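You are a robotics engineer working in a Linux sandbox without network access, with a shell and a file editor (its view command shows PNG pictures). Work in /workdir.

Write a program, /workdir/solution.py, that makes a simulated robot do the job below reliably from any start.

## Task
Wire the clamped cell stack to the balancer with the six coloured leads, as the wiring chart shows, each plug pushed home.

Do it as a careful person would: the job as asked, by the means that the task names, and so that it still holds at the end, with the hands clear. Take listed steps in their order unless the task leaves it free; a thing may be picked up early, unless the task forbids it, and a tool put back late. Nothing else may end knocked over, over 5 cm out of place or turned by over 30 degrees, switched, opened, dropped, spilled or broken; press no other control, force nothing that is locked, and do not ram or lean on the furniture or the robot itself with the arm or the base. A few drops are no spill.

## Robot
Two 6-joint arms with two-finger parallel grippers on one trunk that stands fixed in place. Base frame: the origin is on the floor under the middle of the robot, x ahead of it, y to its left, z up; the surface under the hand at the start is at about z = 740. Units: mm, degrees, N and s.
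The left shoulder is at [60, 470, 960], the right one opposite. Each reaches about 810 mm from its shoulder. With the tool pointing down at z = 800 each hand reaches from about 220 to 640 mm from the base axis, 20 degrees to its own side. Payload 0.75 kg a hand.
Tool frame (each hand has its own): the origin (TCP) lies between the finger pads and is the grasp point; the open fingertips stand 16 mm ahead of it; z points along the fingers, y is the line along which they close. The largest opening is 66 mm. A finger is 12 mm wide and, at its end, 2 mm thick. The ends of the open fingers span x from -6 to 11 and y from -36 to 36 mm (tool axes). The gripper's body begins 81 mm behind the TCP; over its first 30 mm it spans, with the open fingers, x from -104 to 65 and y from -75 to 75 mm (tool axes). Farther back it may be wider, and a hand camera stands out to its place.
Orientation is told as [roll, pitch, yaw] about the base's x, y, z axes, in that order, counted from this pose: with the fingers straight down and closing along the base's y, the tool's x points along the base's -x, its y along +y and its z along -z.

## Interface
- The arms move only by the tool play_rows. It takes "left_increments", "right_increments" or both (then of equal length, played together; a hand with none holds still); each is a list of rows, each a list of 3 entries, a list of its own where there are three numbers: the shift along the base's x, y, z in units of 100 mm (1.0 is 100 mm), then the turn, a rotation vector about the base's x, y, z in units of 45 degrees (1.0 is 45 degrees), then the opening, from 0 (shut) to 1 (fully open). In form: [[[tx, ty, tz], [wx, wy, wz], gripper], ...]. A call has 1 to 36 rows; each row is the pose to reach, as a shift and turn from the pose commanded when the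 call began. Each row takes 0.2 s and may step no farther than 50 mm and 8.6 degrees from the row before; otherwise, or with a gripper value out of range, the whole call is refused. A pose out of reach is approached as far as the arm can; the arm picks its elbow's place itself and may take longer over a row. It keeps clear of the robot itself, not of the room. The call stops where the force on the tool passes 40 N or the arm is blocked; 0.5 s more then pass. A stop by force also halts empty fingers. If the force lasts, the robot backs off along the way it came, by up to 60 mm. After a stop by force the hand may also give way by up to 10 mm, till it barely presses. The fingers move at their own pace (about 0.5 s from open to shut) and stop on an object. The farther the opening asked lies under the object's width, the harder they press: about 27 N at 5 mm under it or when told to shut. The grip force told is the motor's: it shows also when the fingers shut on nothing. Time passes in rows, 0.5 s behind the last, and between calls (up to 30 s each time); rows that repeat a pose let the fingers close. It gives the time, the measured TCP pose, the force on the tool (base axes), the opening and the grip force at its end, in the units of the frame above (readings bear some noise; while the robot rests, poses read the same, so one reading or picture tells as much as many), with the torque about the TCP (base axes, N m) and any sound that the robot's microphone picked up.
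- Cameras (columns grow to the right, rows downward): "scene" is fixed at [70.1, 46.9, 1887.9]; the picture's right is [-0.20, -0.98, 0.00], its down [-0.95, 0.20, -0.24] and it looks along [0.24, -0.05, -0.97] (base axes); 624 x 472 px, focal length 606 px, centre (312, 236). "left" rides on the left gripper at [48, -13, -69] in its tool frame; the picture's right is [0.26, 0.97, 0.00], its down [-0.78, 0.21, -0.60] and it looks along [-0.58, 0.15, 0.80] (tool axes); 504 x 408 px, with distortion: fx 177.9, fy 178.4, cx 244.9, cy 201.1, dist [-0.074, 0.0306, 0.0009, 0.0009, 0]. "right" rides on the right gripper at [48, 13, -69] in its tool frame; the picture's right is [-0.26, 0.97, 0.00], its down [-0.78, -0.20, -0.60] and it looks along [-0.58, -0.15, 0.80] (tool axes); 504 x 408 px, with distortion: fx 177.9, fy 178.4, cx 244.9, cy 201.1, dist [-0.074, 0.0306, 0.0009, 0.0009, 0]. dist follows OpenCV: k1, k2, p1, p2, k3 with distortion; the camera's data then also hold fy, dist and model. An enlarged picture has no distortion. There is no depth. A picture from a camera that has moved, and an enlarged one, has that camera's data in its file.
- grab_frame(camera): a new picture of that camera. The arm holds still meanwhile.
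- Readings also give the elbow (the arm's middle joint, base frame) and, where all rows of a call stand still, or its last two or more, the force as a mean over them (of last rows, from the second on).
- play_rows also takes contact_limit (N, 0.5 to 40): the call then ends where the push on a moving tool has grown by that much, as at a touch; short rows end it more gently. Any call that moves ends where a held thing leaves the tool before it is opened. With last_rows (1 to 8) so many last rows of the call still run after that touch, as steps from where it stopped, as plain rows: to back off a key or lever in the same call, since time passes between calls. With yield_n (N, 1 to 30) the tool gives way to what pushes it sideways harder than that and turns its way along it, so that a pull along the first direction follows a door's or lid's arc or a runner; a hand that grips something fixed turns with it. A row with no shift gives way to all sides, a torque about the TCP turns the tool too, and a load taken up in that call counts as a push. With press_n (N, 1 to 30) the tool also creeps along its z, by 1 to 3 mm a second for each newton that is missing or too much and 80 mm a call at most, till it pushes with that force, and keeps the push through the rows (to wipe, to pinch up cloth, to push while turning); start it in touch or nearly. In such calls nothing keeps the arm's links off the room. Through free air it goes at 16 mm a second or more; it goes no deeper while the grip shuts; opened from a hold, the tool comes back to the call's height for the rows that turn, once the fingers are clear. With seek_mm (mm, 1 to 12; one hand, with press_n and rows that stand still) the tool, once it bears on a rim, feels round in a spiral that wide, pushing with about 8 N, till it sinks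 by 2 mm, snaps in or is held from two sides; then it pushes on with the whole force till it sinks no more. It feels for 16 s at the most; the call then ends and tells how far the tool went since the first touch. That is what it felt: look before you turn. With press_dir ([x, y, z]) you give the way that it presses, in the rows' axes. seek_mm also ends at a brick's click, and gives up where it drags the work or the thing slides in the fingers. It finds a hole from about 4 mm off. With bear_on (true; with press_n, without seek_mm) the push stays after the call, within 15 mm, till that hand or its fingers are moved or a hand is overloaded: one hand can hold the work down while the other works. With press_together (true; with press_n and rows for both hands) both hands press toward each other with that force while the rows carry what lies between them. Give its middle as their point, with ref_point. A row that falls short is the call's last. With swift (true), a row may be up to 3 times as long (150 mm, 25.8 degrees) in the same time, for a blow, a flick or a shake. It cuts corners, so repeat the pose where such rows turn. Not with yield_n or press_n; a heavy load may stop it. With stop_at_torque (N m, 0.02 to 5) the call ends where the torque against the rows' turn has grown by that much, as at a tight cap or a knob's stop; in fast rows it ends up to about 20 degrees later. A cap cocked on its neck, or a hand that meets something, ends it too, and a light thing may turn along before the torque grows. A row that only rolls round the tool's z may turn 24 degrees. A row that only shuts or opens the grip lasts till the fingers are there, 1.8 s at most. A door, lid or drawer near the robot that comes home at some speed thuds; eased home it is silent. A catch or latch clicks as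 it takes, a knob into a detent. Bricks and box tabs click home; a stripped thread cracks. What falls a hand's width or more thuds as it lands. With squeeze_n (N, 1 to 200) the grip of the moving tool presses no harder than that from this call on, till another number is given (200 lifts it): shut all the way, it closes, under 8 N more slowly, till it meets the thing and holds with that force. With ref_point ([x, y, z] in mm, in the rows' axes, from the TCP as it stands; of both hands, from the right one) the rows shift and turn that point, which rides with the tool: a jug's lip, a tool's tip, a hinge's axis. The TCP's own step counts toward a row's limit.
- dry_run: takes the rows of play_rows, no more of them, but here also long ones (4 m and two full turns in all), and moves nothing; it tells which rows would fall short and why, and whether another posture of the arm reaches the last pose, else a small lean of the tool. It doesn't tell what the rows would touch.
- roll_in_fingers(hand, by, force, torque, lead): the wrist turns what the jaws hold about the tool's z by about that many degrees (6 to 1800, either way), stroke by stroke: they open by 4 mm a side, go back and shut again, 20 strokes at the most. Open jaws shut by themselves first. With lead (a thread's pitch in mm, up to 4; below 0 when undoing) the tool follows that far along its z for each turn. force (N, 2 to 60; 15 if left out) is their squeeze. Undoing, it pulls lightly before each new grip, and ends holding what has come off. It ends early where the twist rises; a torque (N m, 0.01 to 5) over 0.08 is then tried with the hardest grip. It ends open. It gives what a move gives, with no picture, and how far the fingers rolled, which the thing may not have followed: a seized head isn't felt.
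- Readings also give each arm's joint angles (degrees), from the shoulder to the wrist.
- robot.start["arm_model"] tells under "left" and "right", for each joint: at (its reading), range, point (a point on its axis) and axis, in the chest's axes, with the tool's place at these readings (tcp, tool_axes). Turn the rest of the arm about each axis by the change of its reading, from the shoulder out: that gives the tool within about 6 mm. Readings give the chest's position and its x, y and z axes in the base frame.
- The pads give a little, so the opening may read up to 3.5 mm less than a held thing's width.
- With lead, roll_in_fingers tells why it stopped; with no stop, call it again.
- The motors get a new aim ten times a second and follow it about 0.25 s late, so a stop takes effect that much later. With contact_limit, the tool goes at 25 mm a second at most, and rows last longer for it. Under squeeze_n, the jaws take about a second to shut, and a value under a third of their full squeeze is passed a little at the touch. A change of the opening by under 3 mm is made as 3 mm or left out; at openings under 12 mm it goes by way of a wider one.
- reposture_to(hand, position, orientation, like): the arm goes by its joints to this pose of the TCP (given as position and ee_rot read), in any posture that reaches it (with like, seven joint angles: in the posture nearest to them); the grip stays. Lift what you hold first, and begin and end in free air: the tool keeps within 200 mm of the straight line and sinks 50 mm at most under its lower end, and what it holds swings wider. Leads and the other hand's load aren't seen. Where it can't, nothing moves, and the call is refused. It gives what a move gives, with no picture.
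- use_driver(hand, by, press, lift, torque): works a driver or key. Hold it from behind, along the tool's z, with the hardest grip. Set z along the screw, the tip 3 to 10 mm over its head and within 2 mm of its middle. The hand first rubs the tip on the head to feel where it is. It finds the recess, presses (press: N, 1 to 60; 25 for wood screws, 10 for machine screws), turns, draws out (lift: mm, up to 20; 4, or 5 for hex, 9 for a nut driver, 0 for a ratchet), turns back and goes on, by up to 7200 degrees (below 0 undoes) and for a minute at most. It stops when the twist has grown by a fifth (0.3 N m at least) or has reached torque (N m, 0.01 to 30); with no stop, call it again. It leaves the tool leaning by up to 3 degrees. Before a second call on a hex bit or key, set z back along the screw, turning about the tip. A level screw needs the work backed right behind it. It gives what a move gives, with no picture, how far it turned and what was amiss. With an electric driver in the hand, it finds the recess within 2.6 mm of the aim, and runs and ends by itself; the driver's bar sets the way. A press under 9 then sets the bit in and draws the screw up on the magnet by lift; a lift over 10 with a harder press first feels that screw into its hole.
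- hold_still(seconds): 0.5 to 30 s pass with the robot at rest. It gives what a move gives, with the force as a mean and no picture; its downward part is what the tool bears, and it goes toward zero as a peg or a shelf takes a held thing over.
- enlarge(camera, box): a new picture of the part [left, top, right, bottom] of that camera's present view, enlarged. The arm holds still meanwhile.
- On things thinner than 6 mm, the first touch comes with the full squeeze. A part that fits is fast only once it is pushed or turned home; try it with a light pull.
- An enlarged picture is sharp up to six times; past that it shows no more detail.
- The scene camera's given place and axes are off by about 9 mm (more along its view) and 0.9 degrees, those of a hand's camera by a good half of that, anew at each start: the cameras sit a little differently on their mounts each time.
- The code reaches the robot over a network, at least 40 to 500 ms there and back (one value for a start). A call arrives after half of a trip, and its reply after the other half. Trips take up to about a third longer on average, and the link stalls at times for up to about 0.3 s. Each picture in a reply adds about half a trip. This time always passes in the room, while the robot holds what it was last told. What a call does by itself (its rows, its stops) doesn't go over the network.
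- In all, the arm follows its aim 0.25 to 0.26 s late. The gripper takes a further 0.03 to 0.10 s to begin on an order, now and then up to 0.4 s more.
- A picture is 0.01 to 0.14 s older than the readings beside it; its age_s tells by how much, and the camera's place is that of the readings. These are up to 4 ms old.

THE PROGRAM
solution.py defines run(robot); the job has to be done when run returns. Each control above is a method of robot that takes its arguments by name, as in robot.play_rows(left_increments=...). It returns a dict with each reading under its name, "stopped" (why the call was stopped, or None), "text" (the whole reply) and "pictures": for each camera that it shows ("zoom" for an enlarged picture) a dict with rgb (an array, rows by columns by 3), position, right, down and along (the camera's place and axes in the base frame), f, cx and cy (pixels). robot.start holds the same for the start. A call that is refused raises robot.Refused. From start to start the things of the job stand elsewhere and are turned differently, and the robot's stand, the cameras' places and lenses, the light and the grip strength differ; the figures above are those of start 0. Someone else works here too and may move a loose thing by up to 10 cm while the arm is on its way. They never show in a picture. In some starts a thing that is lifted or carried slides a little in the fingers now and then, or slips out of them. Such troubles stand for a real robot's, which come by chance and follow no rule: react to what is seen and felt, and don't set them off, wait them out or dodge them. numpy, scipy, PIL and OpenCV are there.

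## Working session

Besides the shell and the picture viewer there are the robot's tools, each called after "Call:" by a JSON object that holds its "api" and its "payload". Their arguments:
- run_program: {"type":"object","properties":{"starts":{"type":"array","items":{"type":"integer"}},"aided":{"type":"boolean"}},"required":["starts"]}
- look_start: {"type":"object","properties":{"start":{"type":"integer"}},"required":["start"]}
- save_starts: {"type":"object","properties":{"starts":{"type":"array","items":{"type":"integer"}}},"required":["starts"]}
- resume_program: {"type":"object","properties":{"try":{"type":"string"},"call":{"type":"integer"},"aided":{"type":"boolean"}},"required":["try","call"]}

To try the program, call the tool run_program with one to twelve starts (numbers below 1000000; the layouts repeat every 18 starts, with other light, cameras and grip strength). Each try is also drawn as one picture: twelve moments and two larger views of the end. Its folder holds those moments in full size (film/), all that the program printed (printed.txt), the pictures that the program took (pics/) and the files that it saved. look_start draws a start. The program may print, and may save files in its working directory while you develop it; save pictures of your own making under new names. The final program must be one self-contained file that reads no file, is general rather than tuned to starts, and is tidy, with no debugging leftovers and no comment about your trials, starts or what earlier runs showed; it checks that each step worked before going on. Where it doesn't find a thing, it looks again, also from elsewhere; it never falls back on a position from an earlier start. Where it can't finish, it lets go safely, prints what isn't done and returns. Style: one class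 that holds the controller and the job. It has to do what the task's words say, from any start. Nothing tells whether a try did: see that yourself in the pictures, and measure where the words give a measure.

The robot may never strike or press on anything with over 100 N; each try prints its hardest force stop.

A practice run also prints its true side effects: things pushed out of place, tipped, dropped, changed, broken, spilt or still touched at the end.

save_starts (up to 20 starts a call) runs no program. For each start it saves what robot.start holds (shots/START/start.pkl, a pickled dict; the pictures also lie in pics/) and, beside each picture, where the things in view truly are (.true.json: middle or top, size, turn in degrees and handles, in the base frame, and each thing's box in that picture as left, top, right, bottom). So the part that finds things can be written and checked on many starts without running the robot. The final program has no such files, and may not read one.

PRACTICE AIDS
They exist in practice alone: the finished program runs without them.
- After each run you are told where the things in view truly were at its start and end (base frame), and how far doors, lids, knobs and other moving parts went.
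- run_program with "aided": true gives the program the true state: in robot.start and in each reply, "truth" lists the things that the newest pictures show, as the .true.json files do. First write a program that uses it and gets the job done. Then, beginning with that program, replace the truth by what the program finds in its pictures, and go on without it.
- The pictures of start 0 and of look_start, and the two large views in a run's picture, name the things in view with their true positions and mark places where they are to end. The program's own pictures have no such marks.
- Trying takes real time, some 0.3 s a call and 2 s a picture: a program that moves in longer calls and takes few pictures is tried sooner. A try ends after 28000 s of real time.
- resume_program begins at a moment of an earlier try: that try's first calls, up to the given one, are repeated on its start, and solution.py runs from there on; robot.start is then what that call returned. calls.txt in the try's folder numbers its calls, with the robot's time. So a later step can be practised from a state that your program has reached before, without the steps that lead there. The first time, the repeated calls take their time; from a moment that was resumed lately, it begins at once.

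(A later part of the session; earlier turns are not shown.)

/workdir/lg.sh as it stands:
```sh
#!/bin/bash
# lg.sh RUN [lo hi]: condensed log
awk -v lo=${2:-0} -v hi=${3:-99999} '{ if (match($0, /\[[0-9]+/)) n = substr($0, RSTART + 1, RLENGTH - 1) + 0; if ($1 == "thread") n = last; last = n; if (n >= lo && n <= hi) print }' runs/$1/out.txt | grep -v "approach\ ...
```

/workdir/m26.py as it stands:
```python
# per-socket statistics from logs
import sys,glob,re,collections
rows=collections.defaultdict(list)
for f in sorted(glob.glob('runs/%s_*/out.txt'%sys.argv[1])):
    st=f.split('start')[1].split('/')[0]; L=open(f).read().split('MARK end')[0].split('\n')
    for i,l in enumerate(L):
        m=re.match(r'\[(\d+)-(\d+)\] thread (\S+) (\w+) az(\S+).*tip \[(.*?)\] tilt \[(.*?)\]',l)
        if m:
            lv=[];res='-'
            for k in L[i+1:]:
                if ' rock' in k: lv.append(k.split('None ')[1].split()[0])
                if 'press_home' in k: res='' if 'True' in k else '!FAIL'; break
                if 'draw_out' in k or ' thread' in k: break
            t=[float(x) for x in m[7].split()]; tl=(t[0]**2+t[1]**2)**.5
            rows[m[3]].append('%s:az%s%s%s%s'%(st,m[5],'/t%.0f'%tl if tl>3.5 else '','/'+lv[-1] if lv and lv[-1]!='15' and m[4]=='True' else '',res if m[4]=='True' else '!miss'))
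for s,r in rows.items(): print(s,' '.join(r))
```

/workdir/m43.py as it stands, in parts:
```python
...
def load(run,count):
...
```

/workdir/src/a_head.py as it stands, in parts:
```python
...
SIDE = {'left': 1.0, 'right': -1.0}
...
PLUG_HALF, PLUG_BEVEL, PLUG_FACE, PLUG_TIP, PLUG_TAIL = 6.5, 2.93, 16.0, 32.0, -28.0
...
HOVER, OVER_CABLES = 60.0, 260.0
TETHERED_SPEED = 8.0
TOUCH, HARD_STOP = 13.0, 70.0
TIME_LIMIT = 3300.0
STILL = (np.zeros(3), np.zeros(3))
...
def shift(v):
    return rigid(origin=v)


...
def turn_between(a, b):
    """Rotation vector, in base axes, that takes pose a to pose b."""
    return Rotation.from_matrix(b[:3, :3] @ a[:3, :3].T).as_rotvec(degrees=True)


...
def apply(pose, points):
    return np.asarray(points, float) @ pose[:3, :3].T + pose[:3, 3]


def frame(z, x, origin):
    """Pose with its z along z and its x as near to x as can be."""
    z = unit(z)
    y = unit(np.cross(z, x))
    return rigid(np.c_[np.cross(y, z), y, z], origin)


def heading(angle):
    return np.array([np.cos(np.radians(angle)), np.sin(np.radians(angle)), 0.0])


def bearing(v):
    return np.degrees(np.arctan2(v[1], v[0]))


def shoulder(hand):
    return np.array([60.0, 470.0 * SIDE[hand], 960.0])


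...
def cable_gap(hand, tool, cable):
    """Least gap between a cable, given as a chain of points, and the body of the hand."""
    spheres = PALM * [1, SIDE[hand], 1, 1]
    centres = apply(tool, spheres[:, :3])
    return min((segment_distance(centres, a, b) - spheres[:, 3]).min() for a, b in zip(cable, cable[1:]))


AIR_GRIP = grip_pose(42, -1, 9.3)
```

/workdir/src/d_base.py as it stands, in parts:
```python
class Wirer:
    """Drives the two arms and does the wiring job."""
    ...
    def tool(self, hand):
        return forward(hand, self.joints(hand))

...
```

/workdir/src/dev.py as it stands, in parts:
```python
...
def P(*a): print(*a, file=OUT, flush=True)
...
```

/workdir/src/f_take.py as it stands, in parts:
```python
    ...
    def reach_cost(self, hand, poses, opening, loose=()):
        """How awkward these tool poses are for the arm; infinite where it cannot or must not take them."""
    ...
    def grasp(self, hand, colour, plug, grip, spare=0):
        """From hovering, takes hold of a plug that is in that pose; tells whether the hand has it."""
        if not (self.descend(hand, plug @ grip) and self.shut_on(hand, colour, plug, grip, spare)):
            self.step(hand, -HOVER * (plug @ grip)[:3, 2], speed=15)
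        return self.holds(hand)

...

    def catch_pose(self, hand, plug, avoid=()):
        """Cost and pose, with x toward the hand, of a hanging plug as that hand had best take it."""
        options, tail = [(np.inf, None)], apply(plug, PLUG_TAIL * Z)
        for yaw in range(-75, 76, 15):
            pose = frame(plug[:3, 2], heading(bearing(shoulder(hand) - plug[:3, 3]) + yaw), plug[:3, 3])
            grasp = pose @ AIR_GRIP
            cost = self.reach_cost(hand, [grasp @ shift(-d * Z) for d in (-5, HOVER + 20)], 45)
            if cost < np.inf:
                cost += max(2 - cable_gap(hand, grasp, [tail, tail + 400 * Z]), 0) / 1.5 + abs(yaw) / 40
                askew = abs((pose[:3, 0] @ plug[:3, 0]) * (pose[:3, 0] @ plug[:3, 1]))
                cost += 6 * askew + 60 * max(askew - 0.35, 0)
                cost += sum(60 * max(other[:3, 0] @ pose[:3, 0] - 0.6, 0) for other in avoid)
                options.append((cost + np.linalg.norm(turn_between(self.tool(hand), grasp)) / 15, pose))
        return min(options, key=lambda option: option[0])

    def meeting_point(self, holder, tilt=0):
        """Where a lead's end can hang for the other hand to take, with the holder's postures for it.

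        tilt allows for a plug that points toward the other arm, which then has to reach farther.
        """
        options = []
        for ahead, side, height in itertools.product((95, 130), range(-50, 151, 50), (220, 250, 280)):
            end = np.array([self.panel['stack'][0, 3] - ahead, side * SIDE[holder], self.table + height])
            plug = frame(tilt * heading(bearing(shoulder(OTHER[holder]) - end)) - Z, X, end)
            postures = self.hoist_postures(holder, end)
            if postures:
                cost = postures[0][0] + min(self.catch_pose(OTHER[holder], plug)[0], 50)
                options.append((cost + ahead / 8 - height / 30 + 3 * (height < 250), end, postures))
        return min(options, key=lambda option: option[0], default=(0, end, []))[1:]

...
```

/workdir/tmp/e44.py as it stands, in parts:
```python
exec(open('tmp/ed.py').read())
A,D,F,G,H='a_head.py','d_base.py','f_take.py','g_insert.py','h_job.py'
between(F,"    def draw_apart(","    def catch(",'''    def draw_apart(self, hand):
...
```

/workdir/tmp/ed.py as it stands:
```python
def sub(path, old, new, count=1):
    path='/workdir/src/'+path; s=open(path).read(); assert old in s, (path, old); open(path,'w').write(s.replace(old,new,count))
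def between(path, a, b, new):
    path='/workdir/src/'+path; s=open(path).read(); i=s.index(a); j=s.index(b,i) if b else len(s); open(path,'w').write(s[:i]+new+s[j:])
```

View /workdir/tmp/a.png

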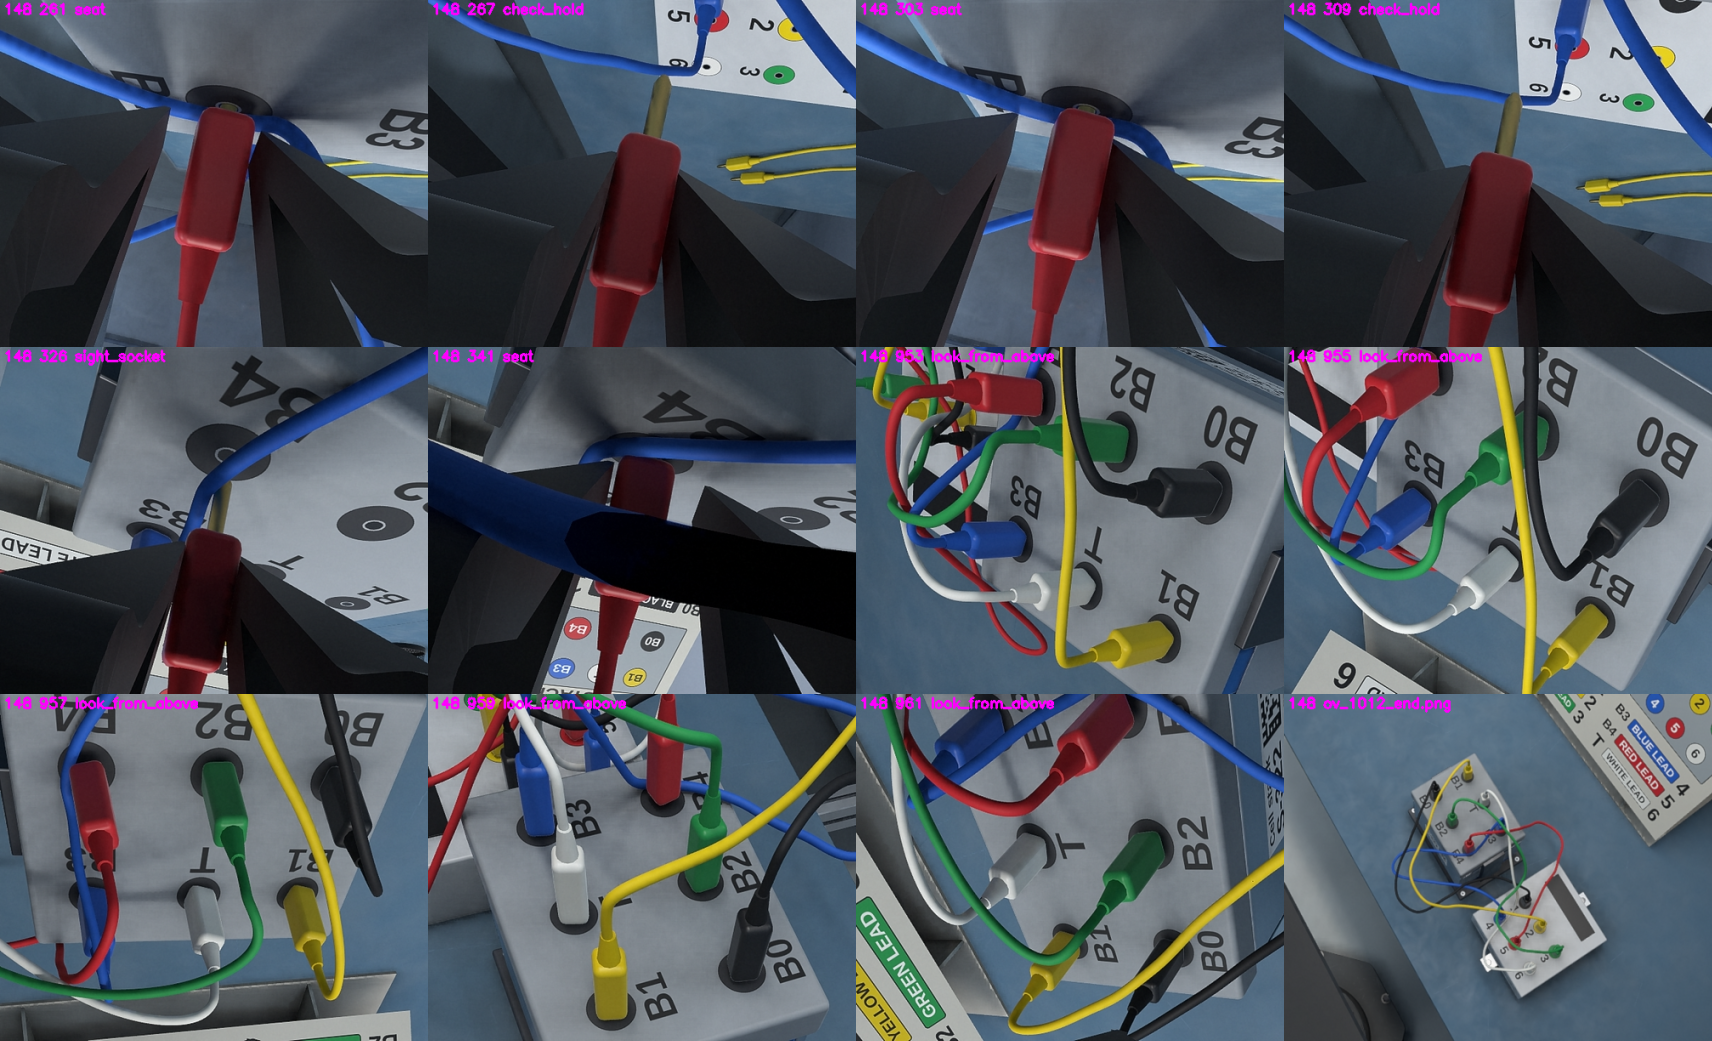

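```bash
cd /workdir && for r in 040 041 042; do python3 m26.py $r | tail -14; done; python3 - <<'EOF'
import re,glob,collections
G=collections.defaultdict(list)
for f in sorted(glob.glob('/workdir/runs/04[012]_start*/out.txt')):
    for m in re.finditer(r"inspect\['(\w+)'\] -> \* (\{.*\})",open(f).read()):
        for k,v in eval(m[2]).items():
            if v is None or v>0.65: print(f[14:26],m[1],k,v)
    for m in re.finditer(r"seat\['(\w+)', '(\w+)'\] -> (\w+) snap (\w+) gap (\S+)",open(f).read()):
        G[m[3],m[4]].append(None if m[5]=='None' else float(m[5]))
for k,v in G.items(): print(k,len(v),'None',v.count(None),sorted(x for x in v if x is not None)[-25:])
EOF
```

```text
B4 113:az180 114:az105 115:az150 116:az75 117:az75 118:az120 119:az75 120:az-165 121:az90 122:az90 123:az90 124:az90
5 113:az-15 114:az-60 115:az-15 116:az-45 117:az-45 118:az-45 119:az-45 120:az-60/t4 121:az-60 122:az-30 123:az-15 124:az-15
B3 113:az75 114:az120 115:az105 116:az90 116:az90/t32!miss 116:az180 117:az90 118:az135/18 119:az90 120:az75 121:az105 122:az90 123:az120 124:az120
4 113:az-15 114:az180 115:az-15 116:az180/18!FAIL 116:az180!miss 117:az180 118:az165 119:az180/18!FAIL 119:az180 120:az180 121:az180 122:az-15 123:az-15 124:az-15
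B0 113:az30 115:az60 116:az60 117:az45 118:az165 119:az60 120:az45/18!FAIL 120:az45 121:az75 122:az-165 123:az75 124:az75
1 113:az-45 115:az-30 116:az-60 117:az-60 118:az-75 119:az-60 120:az-60 121:az-75 122:az-60 123:az-45/t6 124:az-60
B2 113:az-165 114:az90 115:az165 116:az-165 117:az-165 118:az165 119:az-165 120:az-165 121:az-165 122:az165 123:az165 124:az165
3 113:az-30 114:az-75 115:az-30 116:az-60 117:az-60 118:az-75 119:az-60 120:az-60 121:az-75 122:az-45 123:az-30/t4 124:az-45
T 113:az60 114:az105 115:az75 116:az75 117:az75 118:az90 119:az75 120:az75 121:az75 122:az75 123:az90 124:az90
6 113:az-75/t4 114:az-75 115:az-75 116:az-75 117:az-75 118:az-75 119:az-75 120:az-75 121:az-90 122:az-75 123:az-75 124:az-75/18!FAIL 124:az-75/t10!miss 124:az-105/t7
B1 113:az60 114:az90 115:az75 116:az75 117:az75 118:az105 119:az75/18!FAIL 119:az75!miss 119:az45!miss 119:az45/18 120:az60 120:az60 120:az90 120:az90 121:az90 122:az90 123:az90 124:az90
2 113:az-15 114:az-90 115:az-15 116:az-30 117:az-30 118:az-90/t5!miss 118:az-90 119:az-90 120:az-90/t5/18!FAIL 120:az-90!miss 120:az180/21!FAIL 120:az180/t9/21!FAIL 121:az-90 122:az-30 123:az-15 124:az-15
B3 125:az135/18 127:az165!miss 127:az165/t13!miss 127:az105/t25!miss 127:az165 128:az105 129:az180 130:az180 131:az75 132:az135/18 133:az150/18 134:az90 135:az165/18 136:az135/18
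4 125:az-45 127:az-60/t4 128:az-45 129:az-60 130:az-75 131:az-30 132:az-60 133:az-15/t6 134:az-45 135:az-45 136:az-60
B4 125:az90 126:az60 127:az90 128:az90 129:az-165 130:az75 131:az180 132:az90 133:az150 134:az180/18!FAIL 134:az75 135:az75 136:az120/18
5 125:az-30 126:az-15 127:az-60 128:az-30/t10!miss 128:az-45 129:az-45 130:az-60 131:az-30 132:az-60 133:az-15 134:az-45 135:az-45 136:az-45
B0 125:az-165 126:az30 127:az-165 127:az75 128:az-165 129:az45 130:az60 131:az30 132:az75 133:az60 134:az45 135:az45 136:az90
1 125:az-60 126:az-45/t5/18 127:az-75/t5 128:az-60 129:az-75/t6 130:az-75/18!FAIL 130:az-75 131:az-45 132:az-60 133:az-30 134:az-60 135:az-60 136:az-75
T 125:az75 126:az60 127:az75 128:az75 129:az60 130:az75 131:az60 132:az90 133:az75 134:az75 135:az75 136:az90
6 125:az-15 126:az0/t6 127:az-45 128:az-15 129:az-45 130:az-60/t5 131:az0/t5 132:az-45 133:az-30 134:az-30 135:az-30 136:az-45
B1 125:az90 126:az60 127:az90 128:az75 129:az60 130:az75 131:az60 132:az90 133:az75 134:az75 135:az75 136:az105
2 125:az-60 126:az-45 127:az-75 128:az-60/t4 129:az-60 130:az-75 131:az-45 132:az-75 133:az-15 134:az-60 135:az-60 136:az-75
B2 125:az180 126:az-165/18!FAIL 126:az180 127:az180 128:az180 129:az-165 130:az-165 131:az180 132:az165/18 133:az165 134:az-165/18!FAIL 134:az-165/18!FAIL 134:az-165/21!FAIL 134:az165/18 135:az-165 136:az165/18
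3 125:az-45 126:az-30 127:az-75 128:az-60 129:az-60 130:az-75 131:az-30 132:az-75 133:az-30 134:az-60 135:az-60 136:az-75
B3 137:az165 138:az180 139:az105 140:az105 141:az120/t4 142:az120 143:az90 144:az75 145:az165/18 146:az150/18 147:az180 148:az180
4 137:az-45 138:az-60 139:az-60 140:az-45 141:az-30 142:az-30 143:az-45 144:az-30 145:az-60 146:az-45 147:az-60 148:az-75
B4 137:az75 138:az-165 139:az165 140:az90 141:az90 142:az150/18 143:az90 144:az180 145:az165 146:az165 147:az-165 148:az75/18!FAIL 148:az75/18!FAIL 148:az-165/18
5 137:az-45 138:az-45 139:az-60 139:az-60 140:az-30 141:az-15 142:az-15 143:az-30 144:az-15 145:az-60 146:az-30 147:az-45 148:az-60
B0 137:az45 138:az45 139:az-165 139:az75 140:az-165 141:az75 142:az180 143:az-165 144:az30/t10!miss 144:az30 145:az75 146:az-165 148:az60
1 137:az-60 138:az-60 139:az-75/18!FAIL 139:az-75!miss 139:az-75/t4 140:az-60 141:az-45 142:az-60 143:az-60 144:az-60 145:az-75 146:az-60/t5 148:az-75
T 137:az75 138:az75 139:az75 140:az75 141:az75 142:az75 143:az75 144:az75 145:az75 146:az75 147:az75 148:az75
6 137:az-30 138:az-45 139:az-60 140:az-30 141:az-30 142:az-15/t5 143:az-30 144:az0 145:az-60/t7 146:az-30 147:az-45 148:az-60/t5!miss 148:az-60/t7
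B1 137:az75 138:az60 139:az90 140:az90 141:az90 142:az90 143:az90 144:az60 145:az90 146:az90 147:az60 148:az75
2 137:az-60 138:az-75 139:az-75 140:az-60 141:az-45 142:az-45 143:az-60 144:az-45 145:az-75 146:az-60 147:az-60 148:az-60/t4
B2 137:az-165 138:az-165/18!FAIL 138:az-165 139:az180 140:az165 141:az165/t4 142:az165 143:az180 144:az-165 145:az180 146:az180/t5 147:az-165 148:az-165
3 137:az-60 138:az-60 139:az-75 140:az-45 141:az-15 142:az-45 143:az-45 144:az-30 145:az-75 146:az-45 147:az-60 148:az-75
040_start113 right 6 None
040_start113 right 6 None
040_start116 left B4 None
040_start116 right 6 None
040_start116 right 2 None
040_start116 left B4 None
040_start116 left T 2.1
040_start117 right 6 None
040_start117 right 6 None
040_start119 left B0 0.8
040_start119 left T 0.9
040_start123 right 6 None
040_start123 right 4 1.2
040_start123 right 6 None
040_start123 right 6 None
041_start127 right 4 0.7
041_start127 right 6 None
041_start129 right 6 None
041_start130 right 1 None
041_start130 right 6 None
041_start132 right 1 None
041_start132 right 6 6.6
041_start132 right 1 None
041_start133 right 6 5.4
041_start133 right 1 0.9
041_start133 right 6 None
041_start134 left B3 None
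041_start134 left B2 0.9
041_start136 right 6 None
042_start148 left B4 1.8
042_start148 left B4 1.6
('True', 'True') 286 None 96 [-0.0, 0.0, 0.0, 0.0, 0.0, -0.0, 0.0, -0.0, -0.0, -0.0, -0.0, 0.0, 0.1, 0.1, 0.1, 0.1, 0.1, 0.1, 0.1, 0.1, 0.1, 0.1, 0.1, 0.2, 0.2]
('False', 'False') 10 None 8 [2.4, 2.7]
('False', 'True') 1 None 0 [2.2]
```

```bash
cd /workdir && cat > m64.py <<'EOF'
from lib import *
E=pickle.load(open('tmp/catches.pkl','rb'))
def fan(h,T,t0):
    return [cable_gap(h,T,[t0,t0+400*(np.cos(np.radians(a))*Z-np.sin(np.radians(a))*SIDE[h]*Y)]) for a in (0,10,20,30,45)]
R=[]
for run,a,h,stop,st in E:
    w=Wirer.__new__(Wirer); vars(w).update(st)
    T=w.tool(h); P=T@w.held[h].pose; t0=apply(P,PLUG_TAIL*Z)
    f=fan(h,T,t0)
    R.append((min(f),run[4:],a,h[0],'fw %4.0f pitch %2.0f roll %3.0f'%(bearing(T[:3,2]),np.degrees(np.arccos(-T[2,2])),np.degrees(np.arcsin(T[2,1]))),np.round(f),stop))
for r in sorted(R,key=lambda r:r[0])[:22]: print(*r[1:])
EOF
python3 m64.py
```

```text
start147 322 l fw    2 pitch 34 roll  11 [  4. -18.   0.  17.  41.] True
start145 379 l fw   -7 pitch 32 roll  11 [  3. -16.  -3.  12.  43.] True
start139 500 r fw  -12 pitch 30 roll -20 [ 18.  -1. -13.  -3.  21.] False
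start127 542 l fw   13 pitch 34 roll  15 [11. -8. -9. 13. 39.] False
start136 208 l fw -108 pitch 44 roll  -8 [-5. 14. 35. 55. 61.] False
start140 647 r fw   25 pitch 37 roll -15 [13. -4.  8. 16. 43.] False
start133 395 r fw  -17 pitch 48 roll  -3 [ 5. -3. 12. 34. 34.] False
start126 295 l fw -103 pitch 45 roll -11 [-0. 15. 36. 55. 59.] False
start130 424 l fw  -77 pitch 29 roll -11 [ 0. 17. 24. 40. 60.] False
start137 237 l fw  -11 pitch 46 roll   4 [ 0.  3. 17. 37. 54.] False
start146 323 r fw   -4 pitch 48 roll  -2 [ 6.  1. 17. 38. 43.] False
start139 838 r fw   19 pitch 47 roll   6 [ 1. 15. 36. 51. 55.] False
start125 662 r fw   -0 pitch 45 roll   0 [ 7.  1. 21. 42. 44.] False
start148 500 l fw  -92 pitch 31 roll -12 [ 1. 11. 16. 33. 58.] False
start138 127 l fw -106 pitch 46 roll  -3 [ 2. 22. 41. 59. 61.] False
start133 727 r fw    2 pitch 47 roll  -2 [ 6.  3. 19. 39. 48.] False
start143 704 r fw   -1 pitch 47 roll   0 [ 9.  3. 21. 42. 46.] False
start133 296 l fw  -80 pitch 47 roll  -3 [ 4. 22. 42. 61. 61.] False
start143 519 l fw -109 pitch 32 roll -12 [ 4.  5. 10. 29. 57.] False
start132 711 r fw   40 pitch 47 roll  -3 [ 4. 16. 32. 51. 62.] False
start139 225 l fw  -41 pitch 47 roll   2 [ 4. 15. 31. 50. 61.] False
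start135 773 l fw  -13 pitch 46 roll   1 [ 5.  4. 22. 43. 54.] False
```

```bash
cd /workdir && W=170 ./lg.sh 042_start139 440 640; W=170 ./lg.sh 042_start147 285 440
```

```text
[440-442] stand_by[] -> False F [[1.2, -0.5, 0.3], [7.6, 2.6, 1.6]]
[450-451] shut_on['left', 'black'] -> True op 12.0 miss [-0.1 -0.6  0.8]
[442-451] regrip['left', 'B0'] -> True 
   [452] heard: pop
[451-453] rock['left'] -> None -10 z 42.7
[451-453] draw_out['left', 'B0'] -> True 
[442-454] unplug['left', 'B0'] -> True 
[454-455] stand_by[] -> True F [[5.0, -9.7, 1.9], [7.7, 2.6, 3.0]]
[454-459] change_over['right'] -> None 
[440-459] start_over['black', 'left'] -> None 
    [468] hanging110 [ 22. -20.  18.] tilt 31
    [475] hanging110 [ 20. -17.  20.] tilt 31
    [482] hanging110 [ 14. -11.  12.] tilt 29
    [491] hanging110 [ 12. -21.  18.] tilt 31
    [493] hanging50 [-3.  1.  0.] tilt 31
[498-499] shut_on['right', 'black'] -> True op 12.0 miss [ 0.6 -0.4  2.9]
[500-502] draw_apart['right'] -> None F [[3.8, -8.2, 5.6], [5.8, 12.3, 1.0]]
[459-502] catch['right'] -> True 
[502-504] stand_by[] -> True F [[-5.4, 5.9, -3.2], [3.3, 7.0, 1.4]]
[506-520] thread B0 True az75 q[  30.   35.   82.   53.   60. -102.] tip [ 0.6 -0.9 -9.5] tilt [ 0.9 -2.2] lean45.4 corner[-10.9   0.1  -1.
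   [522] heard: snap
[521-522] rock['left'] -> None 15 z -17.3
[520-523] press_home['left'] -> None True z -17.0
[520-525] seat['left', 'B0'] -> True snap True gap -0.2
[527-529] back_out['left'] -> None z 267 tool_z [ 0.    0.01 -1.  ]
[506-530] connect['left'] -> True 
[539-540] sweep['right'] -> True 
[530-554] thread 1 True az-75 q[  25.   51.   67.   48.   66. -105.] tip [-0.4  2.2 -7.9] tilt [-0.9  3.4] lean50.7 corner[-16.9   0.7   4.
   [556] heard: snap
[555-556] rock['right'] -> None 15 z -17.7
[554-557] press_home['right'] -> None True z -17.5
[554-559] seat['right', '1'] -> True snap True gap -0.2
[561-564] back_out['right'] -> None z 261 tool_z [ 0.17  0.11 -0.98]
[530-565] connect['right'] -> True 
[566-569] aim[] -> * c12 left op28 lean44 st0 at [-110.  261. -115.] az-174 lit12
[574-575] shut_on['left', 'white'] -> True op 11.8 miss [ 0.3 -0.1  1.4]
[569-577] pick[] -> True 
[577-578] hoist['left'] -> True 
[566-578] fetch['white'] -> True 
    [586] hanging110 None
    [593] hanging110 [18. -7. -5.] tilt 4
    [595] hanging50 [-4. -2. -1.] tilt 4
    [597] hanging50 [ 0. -2.  0.] tilt 2
[607-608] shut_on['right', 'white'] -> True op 11.8 miss [-0.8 -0.7  2.6]
    [613] hanging50 [-0. -0.  2.] tilt 1
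    [615] hanging50 [ 2. -5.  4.] tilt 2
[621-622] shut_on['right', 'white'] -> True op 12.0 miss [-0.7  0.6  0.3]
[623-625] draw_apart['right'] -> None F [[6.7, -5.0, 4.9], [12.7, 7.1, 0.2]]
[578-625] catch['right'] -> True 
[625-627] stand_by[] -> True F [[0.5, -0.2, 3.6], [7.1, 2.8, 2.8]]
[629-643] thread T True az75 q[ 30.  53.  51.  51.  69. -91.] tip [  0.7  -0.3 -10.8] tilt [-0.4 -1.2] lean42.0 corner[-5.1  0.2  0.8] 
[629-653] connect['left'] -> True 
[566-678] wire['white'] -> None 
DONE white 679 t 1171.6 ['T', '6']
[286-287] shut_on['right', 'black'] -> True op 12.0 miss [ 1.3 -0.2  0.5]
[288-290] draw_apart['right'] -> None F [[4.0, -5.0, 4.9], [1.6, 8.7, -2.2]]
[290-293] stand_by[] -> True F [[-0.1, -0.5, 2.2], [1.6, 6.7, 0.0]]
[295-296] stand_by[] -> True F [[-2.6, 3.2, 1.3], [2.0, 6.3, 1.3]]
[295-301] change_over['left'] -> None 
    [310] hanging110 [24. 23.  9.] tilt 16
    [312] hanging50 [ 1.  1. -1.] tilt 18
[320-321] shut_on['left', 'black'] -> True op 12.0 miss [0.8 1.3 4.6]
[322-324] draw_apart['left'] -> None F [[3.6, -10.8, 1.5], [1.0, 7.5, 5.2]]
[301-324] catch['left'] -> True 
   [326] STOP  17 (left hand): FORCE at 40 N 
[324-327] stand_by[] -> True F [[-0.1, 2.1, -2.5], [-1.9, 5.0, -0.5]]
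[329-330] stand_by[] -> True F [[2.4, -20.8, -9.4], [-0.6, 27.1, 11.5]]
   [333] STOP  6 (left hand): FORCE at 40 N 
[329-336] change_over['right'] -> None 
    [345] hanging110 [ 1.  1. 76.] tilt 39
    [347] hanging50 None
    [354] hanging110 None
    [361] hanging110 None
    [370] hanging110 None
    [377] hanging110 None
    [384] hanging110 None
[336-384] catch['right'] -> False 
[385-386] hoist['left'] -> True 
[392-396] back_out['left'] -> None z 253 tool_z [-0.01  0.   -1.  ]
[384-397] lay_down['left'] -> None 
[397-436] refind['black'] -> False 
[397-436] fetch['black'] -> False 
[438-441] aim[] -> * c11 left op28 lean44 st0 at [ -20.  227. -116.] az-150 lit12
[438-451] fetch['white'] -> True 
[438-534] wire['white'] -> None 
DONE white 535 t 973.9 ['T', '6']
```

```bash
cd /workdir && cat > m65.py <<'EOF'
from lib import *
E=pickle.load(open('tmp/catches.pkl','rb'))
def table(w,hand,plug):
    tail=apply(plug,PLUG_TAIL*Z)
    for yaw in range(-75,76,15):
        pose = frame(plug[:3, 2], heading(bearing(shoulder(hand) - plug[:3, 3]) + yaw), plug[:3, 3]); grasp = pose @ AIR_GRIP
        c=w.reach_cost(hand, [grasp @ shift(-d * Z) for d in (-5, HOVER + 20)], 45)
        g=[cable_gap(hand,grasp,[tail,tail+400*(Z-l*SIDE[hand]*Y)]) for l in (0,.1,.2,.3,.4)]
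        askew = abs((pose[:3, 0] @ plug[:3, 0]) * (pose[:3, 0] @ plug[:3, 1]))
        print('   yaw %3d fw %4.0f pitch %2.0f reach %5.1f askew %.2f(%4.1f) turn %4.1f'%(yaw,bearing(grasp[:3,2]),np.degrees(np.arccos(-grasp[2,2])),c,askew,6*askew+60*max(askew-.35,0),np.linalg.norm(turn_between(w.tool(hand), grasp)) / 15),np.round(g))
for run,a,h,stop,st in E:
    if (run[9:],a) in (('147',322),('145',379),('139',500),('127',542),('140',647)):
        w=Wirer.__new__(Wirer); vars(w).update(st); P=w.tool(h)@w.held[h].pose
        print(run,a,h,'tail',-P[:3,2].round(2)); table(w,h,P)
EOF
python3 m65.py
```

```text
042_start139 500 right tail [0.24 0.47 0.85]
   yaw -75 fw  -47 pitch 52 reach   inf askew 0.50(11.9) turn  2.8 [43. 34. 23. 13.  5.]
   yaw -60 fw  -38 pitch 45 reach   inf askew 0.43( 7.2) turn  2.0 [36. 31. 21.  9. -3.]
   yaw -45 fw  -27 pitch 38 reach   inf askew 0.26( 1.5) turn  1.0 [ 29.  20.  10.   1. -10.]
   yaw -30 fw  -12 pitch 30 reach   2.0 askew 0.01( 0.1) turn  0.0 [ 19.   8.  -2.  -7. -17.]
   yaw -15 fw    9 pitch 22 reach   1.3 askew 0.26( 1.6) turn  1.0 [ 10.  -1.  -3. -11. -11.]
   yaw   0 fw   45 pitch 17 reach   1.1 askew 0.46( 9.1) turn  2.2 [-8. -6. -2. -5. -1.]
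   yaw  15 fw   90 pitch 18 reach   1.3 askew 0.49(11.4) turn  3.4 [-4. -1. -3.  4.  6.]
   yaw  30 fw  121 pitch 24 reach   2.2 askew 0.35( 2.2) turn  4.5 [11.  7. 10. 13.  8.]
   yaw  45 fw  141 pitch 32 reach   inf askew 0.11( 0.7) turn  5.6 [21. 20. 21. 14. 12.]
   yaw  60 fw  154 pitch 39 reach   inf askew 0.14( 0.9) turn  6.6 [31. 32. 23. 18. 17.]
   yaw  75 fw  165 pitch 46 reach   inf askew 0.35( 2.1) turn  7.5 [38. 34. 26. 22. 22.]
042_start140 647 right tail [-0.01  0.35  0.94]
   yaw -75 fw  -29 pitch 56 reach   inf askew 0.45( 8.6) turn  3.9 [29. 19. 11.  8.  9.]
   yaw -60 fw  -17 pitch 52 reach   inf askew 0.50(12.0) turn  2.9 [25. 14.  6.  6. 10.]
   yaw -45 fw   -5 pitch 47 reach   1.5 askew 0.43( 7.6) turn  2.0 [21. 10.  1.  4. 10.]
   yaw -30 fw    8 pitch 42 reach   1.2 askew 0.26( 1.6) turn  1.1 [18.  6. -3.  3. 11.]
   yaw -15 fw   23 pitch 37 reach   1.0 askew 0.02( 0.1) turn  0.1 [15.  5. -8.  2. 12.]
   yaw   0 fw   42 pitch 32 reach   1.1 askew 0.24( 1.4) turn  0.9 [ 4. -1. -7.  2. 12.]
   yaw  15 fw   63 pitch 29 reach   1.1 askew 0.43( 7.4) turn  2.0 [-4. -9. -5.  3. 12.]
   yaw  30 fw   89 pitch 27 reach   1.1 askew 0.50(12.0) turn  3.0 [ -6. -18.  -8.   4.  11.]
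   yaw  45 fw  114 pitch 28 reach   2.1 askew 0.42( 6.6) turn  4.1 [ -3. -12.  -7.   4.  11.]
   yaw  60 fw  137 pitch 31 reach   inf askew 0.21( 1.3) turn  5.2 [ 2. -3. -5.  3. 10.]
   yaw  75 fw  156 pitch 36 reach   inf askew 0.05( 0.3) turn  6.2 [13.  4. -7.  2.  9.]
042_start145 379 left tail [ 0.2  -0.29  0.93]
   yaw -75 fw -151 pitch 46 reach   inf askew 0.29( 1.7) turn  7.2 [21. 15. 15. 21. 28.]
   yaw -60 fw -137 pitch 41 reach   inf askew 0.06( 0.4) turn  6.2 [19. 11. 10. 16. 25.]
   yaw -45 fw -121 pitch 36 reach   1.4 askew 0.19( 1.2) turn  5.2 [14.  9.  6. 11. 20.]
   yaw -30 fw -103 pitch 32 reach   1.1 askew 0.40( 5.4) turn  4.2 [ 3.  6.  2.  6. 16.]
   yaw -15 fw  -80 pitch 28 reach   1.1 askew 0.50(11.9) turn  3.2 [-4. -3. -0.  1. 10.]
   yaw   0 fw  -55 pitch 27 reach   1.2 askew 0.45( 8.5) turn  2.1 [ -5. -12.  -4.  -2.   5.]
   yaw  15 fw  -29 pitch 28 reach   1.1 askew 0.26( 1.6) turn  1.0 [ -4. -14. -12.  -4.   1.]
   yaw  30 fw   -7 pitch 32 reach   1.1 askew 0.00( 0.0) turn  0.0 [  3.  -7. -17.  -7.  -1.]
   yaw  45 fw   12 pitch 36 reach   1.4 askew 0.25( 1.5) turn  1.0 [ 14.   2. -10. -13.  -3.]
   yaw  60 fw   27 pitch 41 reach   inf askew 0.43( 7.5) turn  2.0 [ 19.   8.  -2. -13. -11.]
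   yaw  75 fw   40 pitch 46 reach   inf askew 0.50(12.0) turn  2.9 [ 21.  10.   0.  -7. -16.]
042_start147 322 left tail [ 0.22 -0.24  0.95]
   yaw -75 fw -150 pitch 50 reach   inf askew 0.44( 8.3) turn  8.1 [19. 17. 20. 27. 36.]
   yaw -60 fw -137 pitch 45 reach   inf askew 0.28( 1.7) turn  7.1 [16. 12. 16. 23. 32.]
   yaw -45 fw -123 pitch 40 reach   3.3 askew 0.04( 0.3) turn  6.2 [14.  8. 11. 19. 28.]
   yaw -30 fw -106 pitch 36 reach   1.2 askew 0.21( 1.3) turn  5.2 [ 8.  6.  6. 14. 24.]
   yaw -15 fw  -87 pitch 32 reach   1.1 askew 0.41( 6.2) turn  4.2 [-0.  4.  2.  9. 19.]
   yaw   0 fw  -65 pitch 30 reach   1.0 askew 0.50(11.9) turn  3.1 [-8. -5. -0.  4. 14.]
   yaw  15 fw  -41 pitch 29 reach   1.1 askew 0.44( 8.0) turn  2.1 [-10. -14.  -3.   1.   9.]
   yaw  30 fw  -18 pitch 31 reach   1.3 askew 0.25( 1.5) turn  1.0 [ -4. -17. -10.  -1.   5.]
   yaw  45 fw    3 pitch 34 reach   5.5 askew 0.01( 0.0) turn  0.0 [  4.  -8. -16.  -6.   4.]
   yaw  60 fw   21 pitch 38 reach   inf askew 0.26( 1.5) turn  1.0 [ 13.   0. -12. -13.  -3.]
   yaw  75 fw   36 pitch 43 reach   inf askew 0.43( 7.7) turn  2.0 [ 15.   5.  -5. -16. -11.]
041_start127 542 left tail [ 0.24 -0.3   0.92]
   yaw -75 fw -152 pitch 48 reach   inf askew 0.46( 9.3) turn  8.2 [26. 21. 20. 25. 31.]
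   yaw -60 fw -139 pitch 43 reach   inf askew 0.31( 1.9) turn  7.3 [23. 17. 16. 20. 27.]
   yaw -45 fw -125 pitch 38 reach   1.6 askew 0.08( 0.5) turn  6.3 [19. 14. 11. 15. 23.]
   yaw -30 fw -107 pitch 32 reach   1.1 askew 0.18( 1.1) turn  5.3 [ 7. 11.  8. 10. 18.]
   yaw -15 fw  -86 pitch 28 reach   1.0 askew 0.39( 5.0) turn  4.3 [-6.  3.  6.  6. 13.]
   yaw   0 fw  -60 pitch 26 reach   1.1 askew 0.50(11.8) turn  3.2 [-1. -6. -1.  3.  8.]
   yaw  15 fw  -32 pitch 26 reach   1.0 askew 0.45( 8.5) turn  2.1 [ -4. -11. -10.   1.   5.]
   yaw  30 fw   -7 pitch 29 reach   1.1 askew 0.26( 1.6) turn  1.1 [ -2.  -6. -17.  -8.   3.]
   yaw  45 fw   13 pitch 34 reach   1.6 askew 0.01( 0.0) turn  0.0 [ 11.   2. -11. -17.  -5.]
   yaw  60 fw   29 pitch 39 reach   inf askew 0.24( 1.5) turn  1.0 [ 22.  10.  -3. -15. -13.]
   yaw  75 fw   43 pitch 45 reach   inf askew 0.42( 6.9) turn  1.9 [ 24.  13.   5.  -7. -18.]
```

```bash
cd /workdir && cat tmp/ed.py && cat > tmp/e45.py <<'EOF'
exec(open('tmp/ed.py').read())
between('f_take.py', "    def catch_pose(", "    def meeting_point(", '''    def catch_pose(self, hand, plug, avoid=()):
        """Cost and pose, with x toward the hand, of a hanging plug as that hand had best take it.

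        The cable must not come to lie across the hand's body when it swings over toward the other arm.
        """
        options, tail = [(np.inf, None)], apply(plug, PLUG_TAIL * Z)
        for yaw in range(-75, 76, 15):
            pose = frame(plug[:3, 2], heading(bearing(shoulder(hand) - plug[:3, 3]) + yaw), plug[:3, 3])
            grasp = pose @ AIR_GRIP
            cost = self.reach_cost(hand, [grasp @ shift(-d * Z) for d in (-5, HOVER + 20)], 45)
            if cost < np.inf:
                gaps = [cable_gap(hand, grasp, [tail, tail + 400 * Z - swing * SIDE[hand] * Y]) for swing in range(0, 161, 40)]
                cost += max(2 - gaps[0], 0) / 1.5 + 2 * max(-SWING_GRAZE - min(gaps), 0) + abs(yaw) / 40
                askew = abs((pose[:3, 0] @ plug[:3, 0]) * (pose[:3, 0] @ plug[:3, 1]))
                cost += 6 * askew + 60 * max(askew - 0.35, 0)
                cost += sum(60 * max(other[:3, 0] @ pose[:3, 0] - 0.6, 0) for other in avoid)
                options.append((cost + np.linalg.norm(turn_between(self.tool(hand), grasp)) / 15, pose))
        return min(options, key=lambda option: option[0])

''')
sub('a_head.py', "TETHERED_SPEED = 8.0\n", "TETHERED_SPEED = 8.0\nSWING_GRAZE = 2.0\n")
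EOF
python3 tmp/e45.py && cat > m66.py <<'EOF'
from lib import *
E=pickle.load(open('tmp/catches.pkl','rb'))
n=0
for run,a,h,stop,st in E:
    w=Wirer.__new__(Wirer); vars(w).update(st); P=w.tool(h)@w.held[h].pose; out=[]
    for G in (100,4,2,0):
        SWING_GRAZE=G; c,p=w.catch_pose(h,P); g=p@AIR_GRIP; tail=apply(P,PLUG_TAIL*Z)
        out.append('fw %4.0f pitch %2.0f gap %3.0f c%4.1f'%(bearing(g[:3,2]),np.degrees(np.arccos(-g[2,2])),min(cable_gap(h, g, [tail, tail + 400 * Z - s * SIDE[h] * Y]) for s in range(0, 161, 40)),c))
    if len({o[:16] for o in out})>1 or float(out[0].split()[5])<0: print(run[4:],a,h[0],' | '.join(out),stop)
EOF
python3 m66.py
```

```text
def sub(path, old, new, count=1):
    path='/workdir/src/'+path; s=open(path).read(); assert old in s, (path, old); open(path,'w').write(s.replace(old,new,count))
def between(path, a, b, new):
    path='/workdir/src/'+path; s=open(path).read(); i=s.index(a); j=s.index(b,i) if b else len(s); open(path,'w').write(s[:i]+new+s[j:])
start140 647 r fw    8 pitch 42 gap  -3 c 7.4 | fw    8 pitch 42 gap  -3 c 7.4 | fw    8 pitch 42 gap  -3 c 7.4 | fw    8 pitch 42 gap  -3 c 7.4 False
start125 662 r fw   -1 pitch 45 gap  -2 c 3.8 | fw   -1 pitch 45 gap  -2 c 3.8 | fw   -1 pitch 45 gap  -2 c 3.8 | fw   -1 pitch 45 gap  -2 c 3.8 False
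start133 395 r fw  -16 pitch 48 gap  -1 c 4.0 | fw  -16 pitch 48 gap  -1 c 4.0 | fw  -16 pitch 48 gap  -1 c 4.0 | fw  -16 pitch 48 gap  -1 c 4.0 False
start136 208 l fw -108 pitch 44 gap  -5 c13.9 | fw -108 pitch 44 gap  -5 c13.9 | fw -108 pitch 44 gap  -5 c13.9 | fw -108 pitch 44 gap  -5 c13.9 False
```

```bash
cd /workdir && sed -i 's/SWING_GRAZE=G;/lib.SWING_GRAZE=G;/; 1i import lib' m66.py && python3 m66.py
```

```text
start139 500 r fw  -12 pitch 30 gap -17 c 2.8 | fw  121 pitch 24 gap   7 c 9.7 | fw  121 pitch 24 gap   7 c 9.7 | fw  121 pitch 24 gap   7 c 9.7 False
start140 647 r fw   23 pitch 37 gap  -8 c 1.6 | fw    8 pitch 42 gap  -3 c 4.5 | fw    8 pitch 42 gap  -3 c 7.4 | fw    8 pitch 42 gap  -3 c11.4 False
start145 379 l fw   -7 pitch 32 gap -17 c 1.9 | fw -121 pitch 36 gap   6 c 8.9 | fw -121 pitch 36 gap   6 c 8.9 | fw -121 pitch 36 gap   6 c 8.9 True
start147 322 l fw    3 pitch 34 gap -16 c 6.6 | fw -106 pitch 36 gap   6 c 8.4 | fw -106 pitch 36 gap   6 c 8.4 | fw -106 pitch 36 gap   6 c 8.4 True
start125 662 r fw   -1 pitch 45 gap  -2 c 2.9 | fw   -1 pitch 45 gap  -2 c 2.9 | fw   -1 pitch 45 gap  -2 c 3.8 | fw   15 pitch 46 gap   1 c 4.6 False
start127 542 l fw   13 pitch 34 gap -17 c 2.8 | fw -107 pitch 32 gap   7 c 8.3 | fw -107 pitch 32 gap   7 c 8.3 | fw -107 pitch 32 gap   7 c 8.3 False
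start133 395 r fw  -16 pitch 48 gap  -1 c 4.0 | fw  -16 pitch 48 gap  -1 c 4.0 | fw  -16 pitch 48 gap  -1 c 4.0 | fw   -1 pitch 48 gap   4 c 5.2 False
start136 208 l fw -108 pitch 44 gap  -5 c 7.5 | fw -108 pitch 44 gap  -5 c 9.9 | fw -108 pitch 44 gap  -5 c13.9 | fw -108 pitch 44 gap  -5 c17.9 False
```

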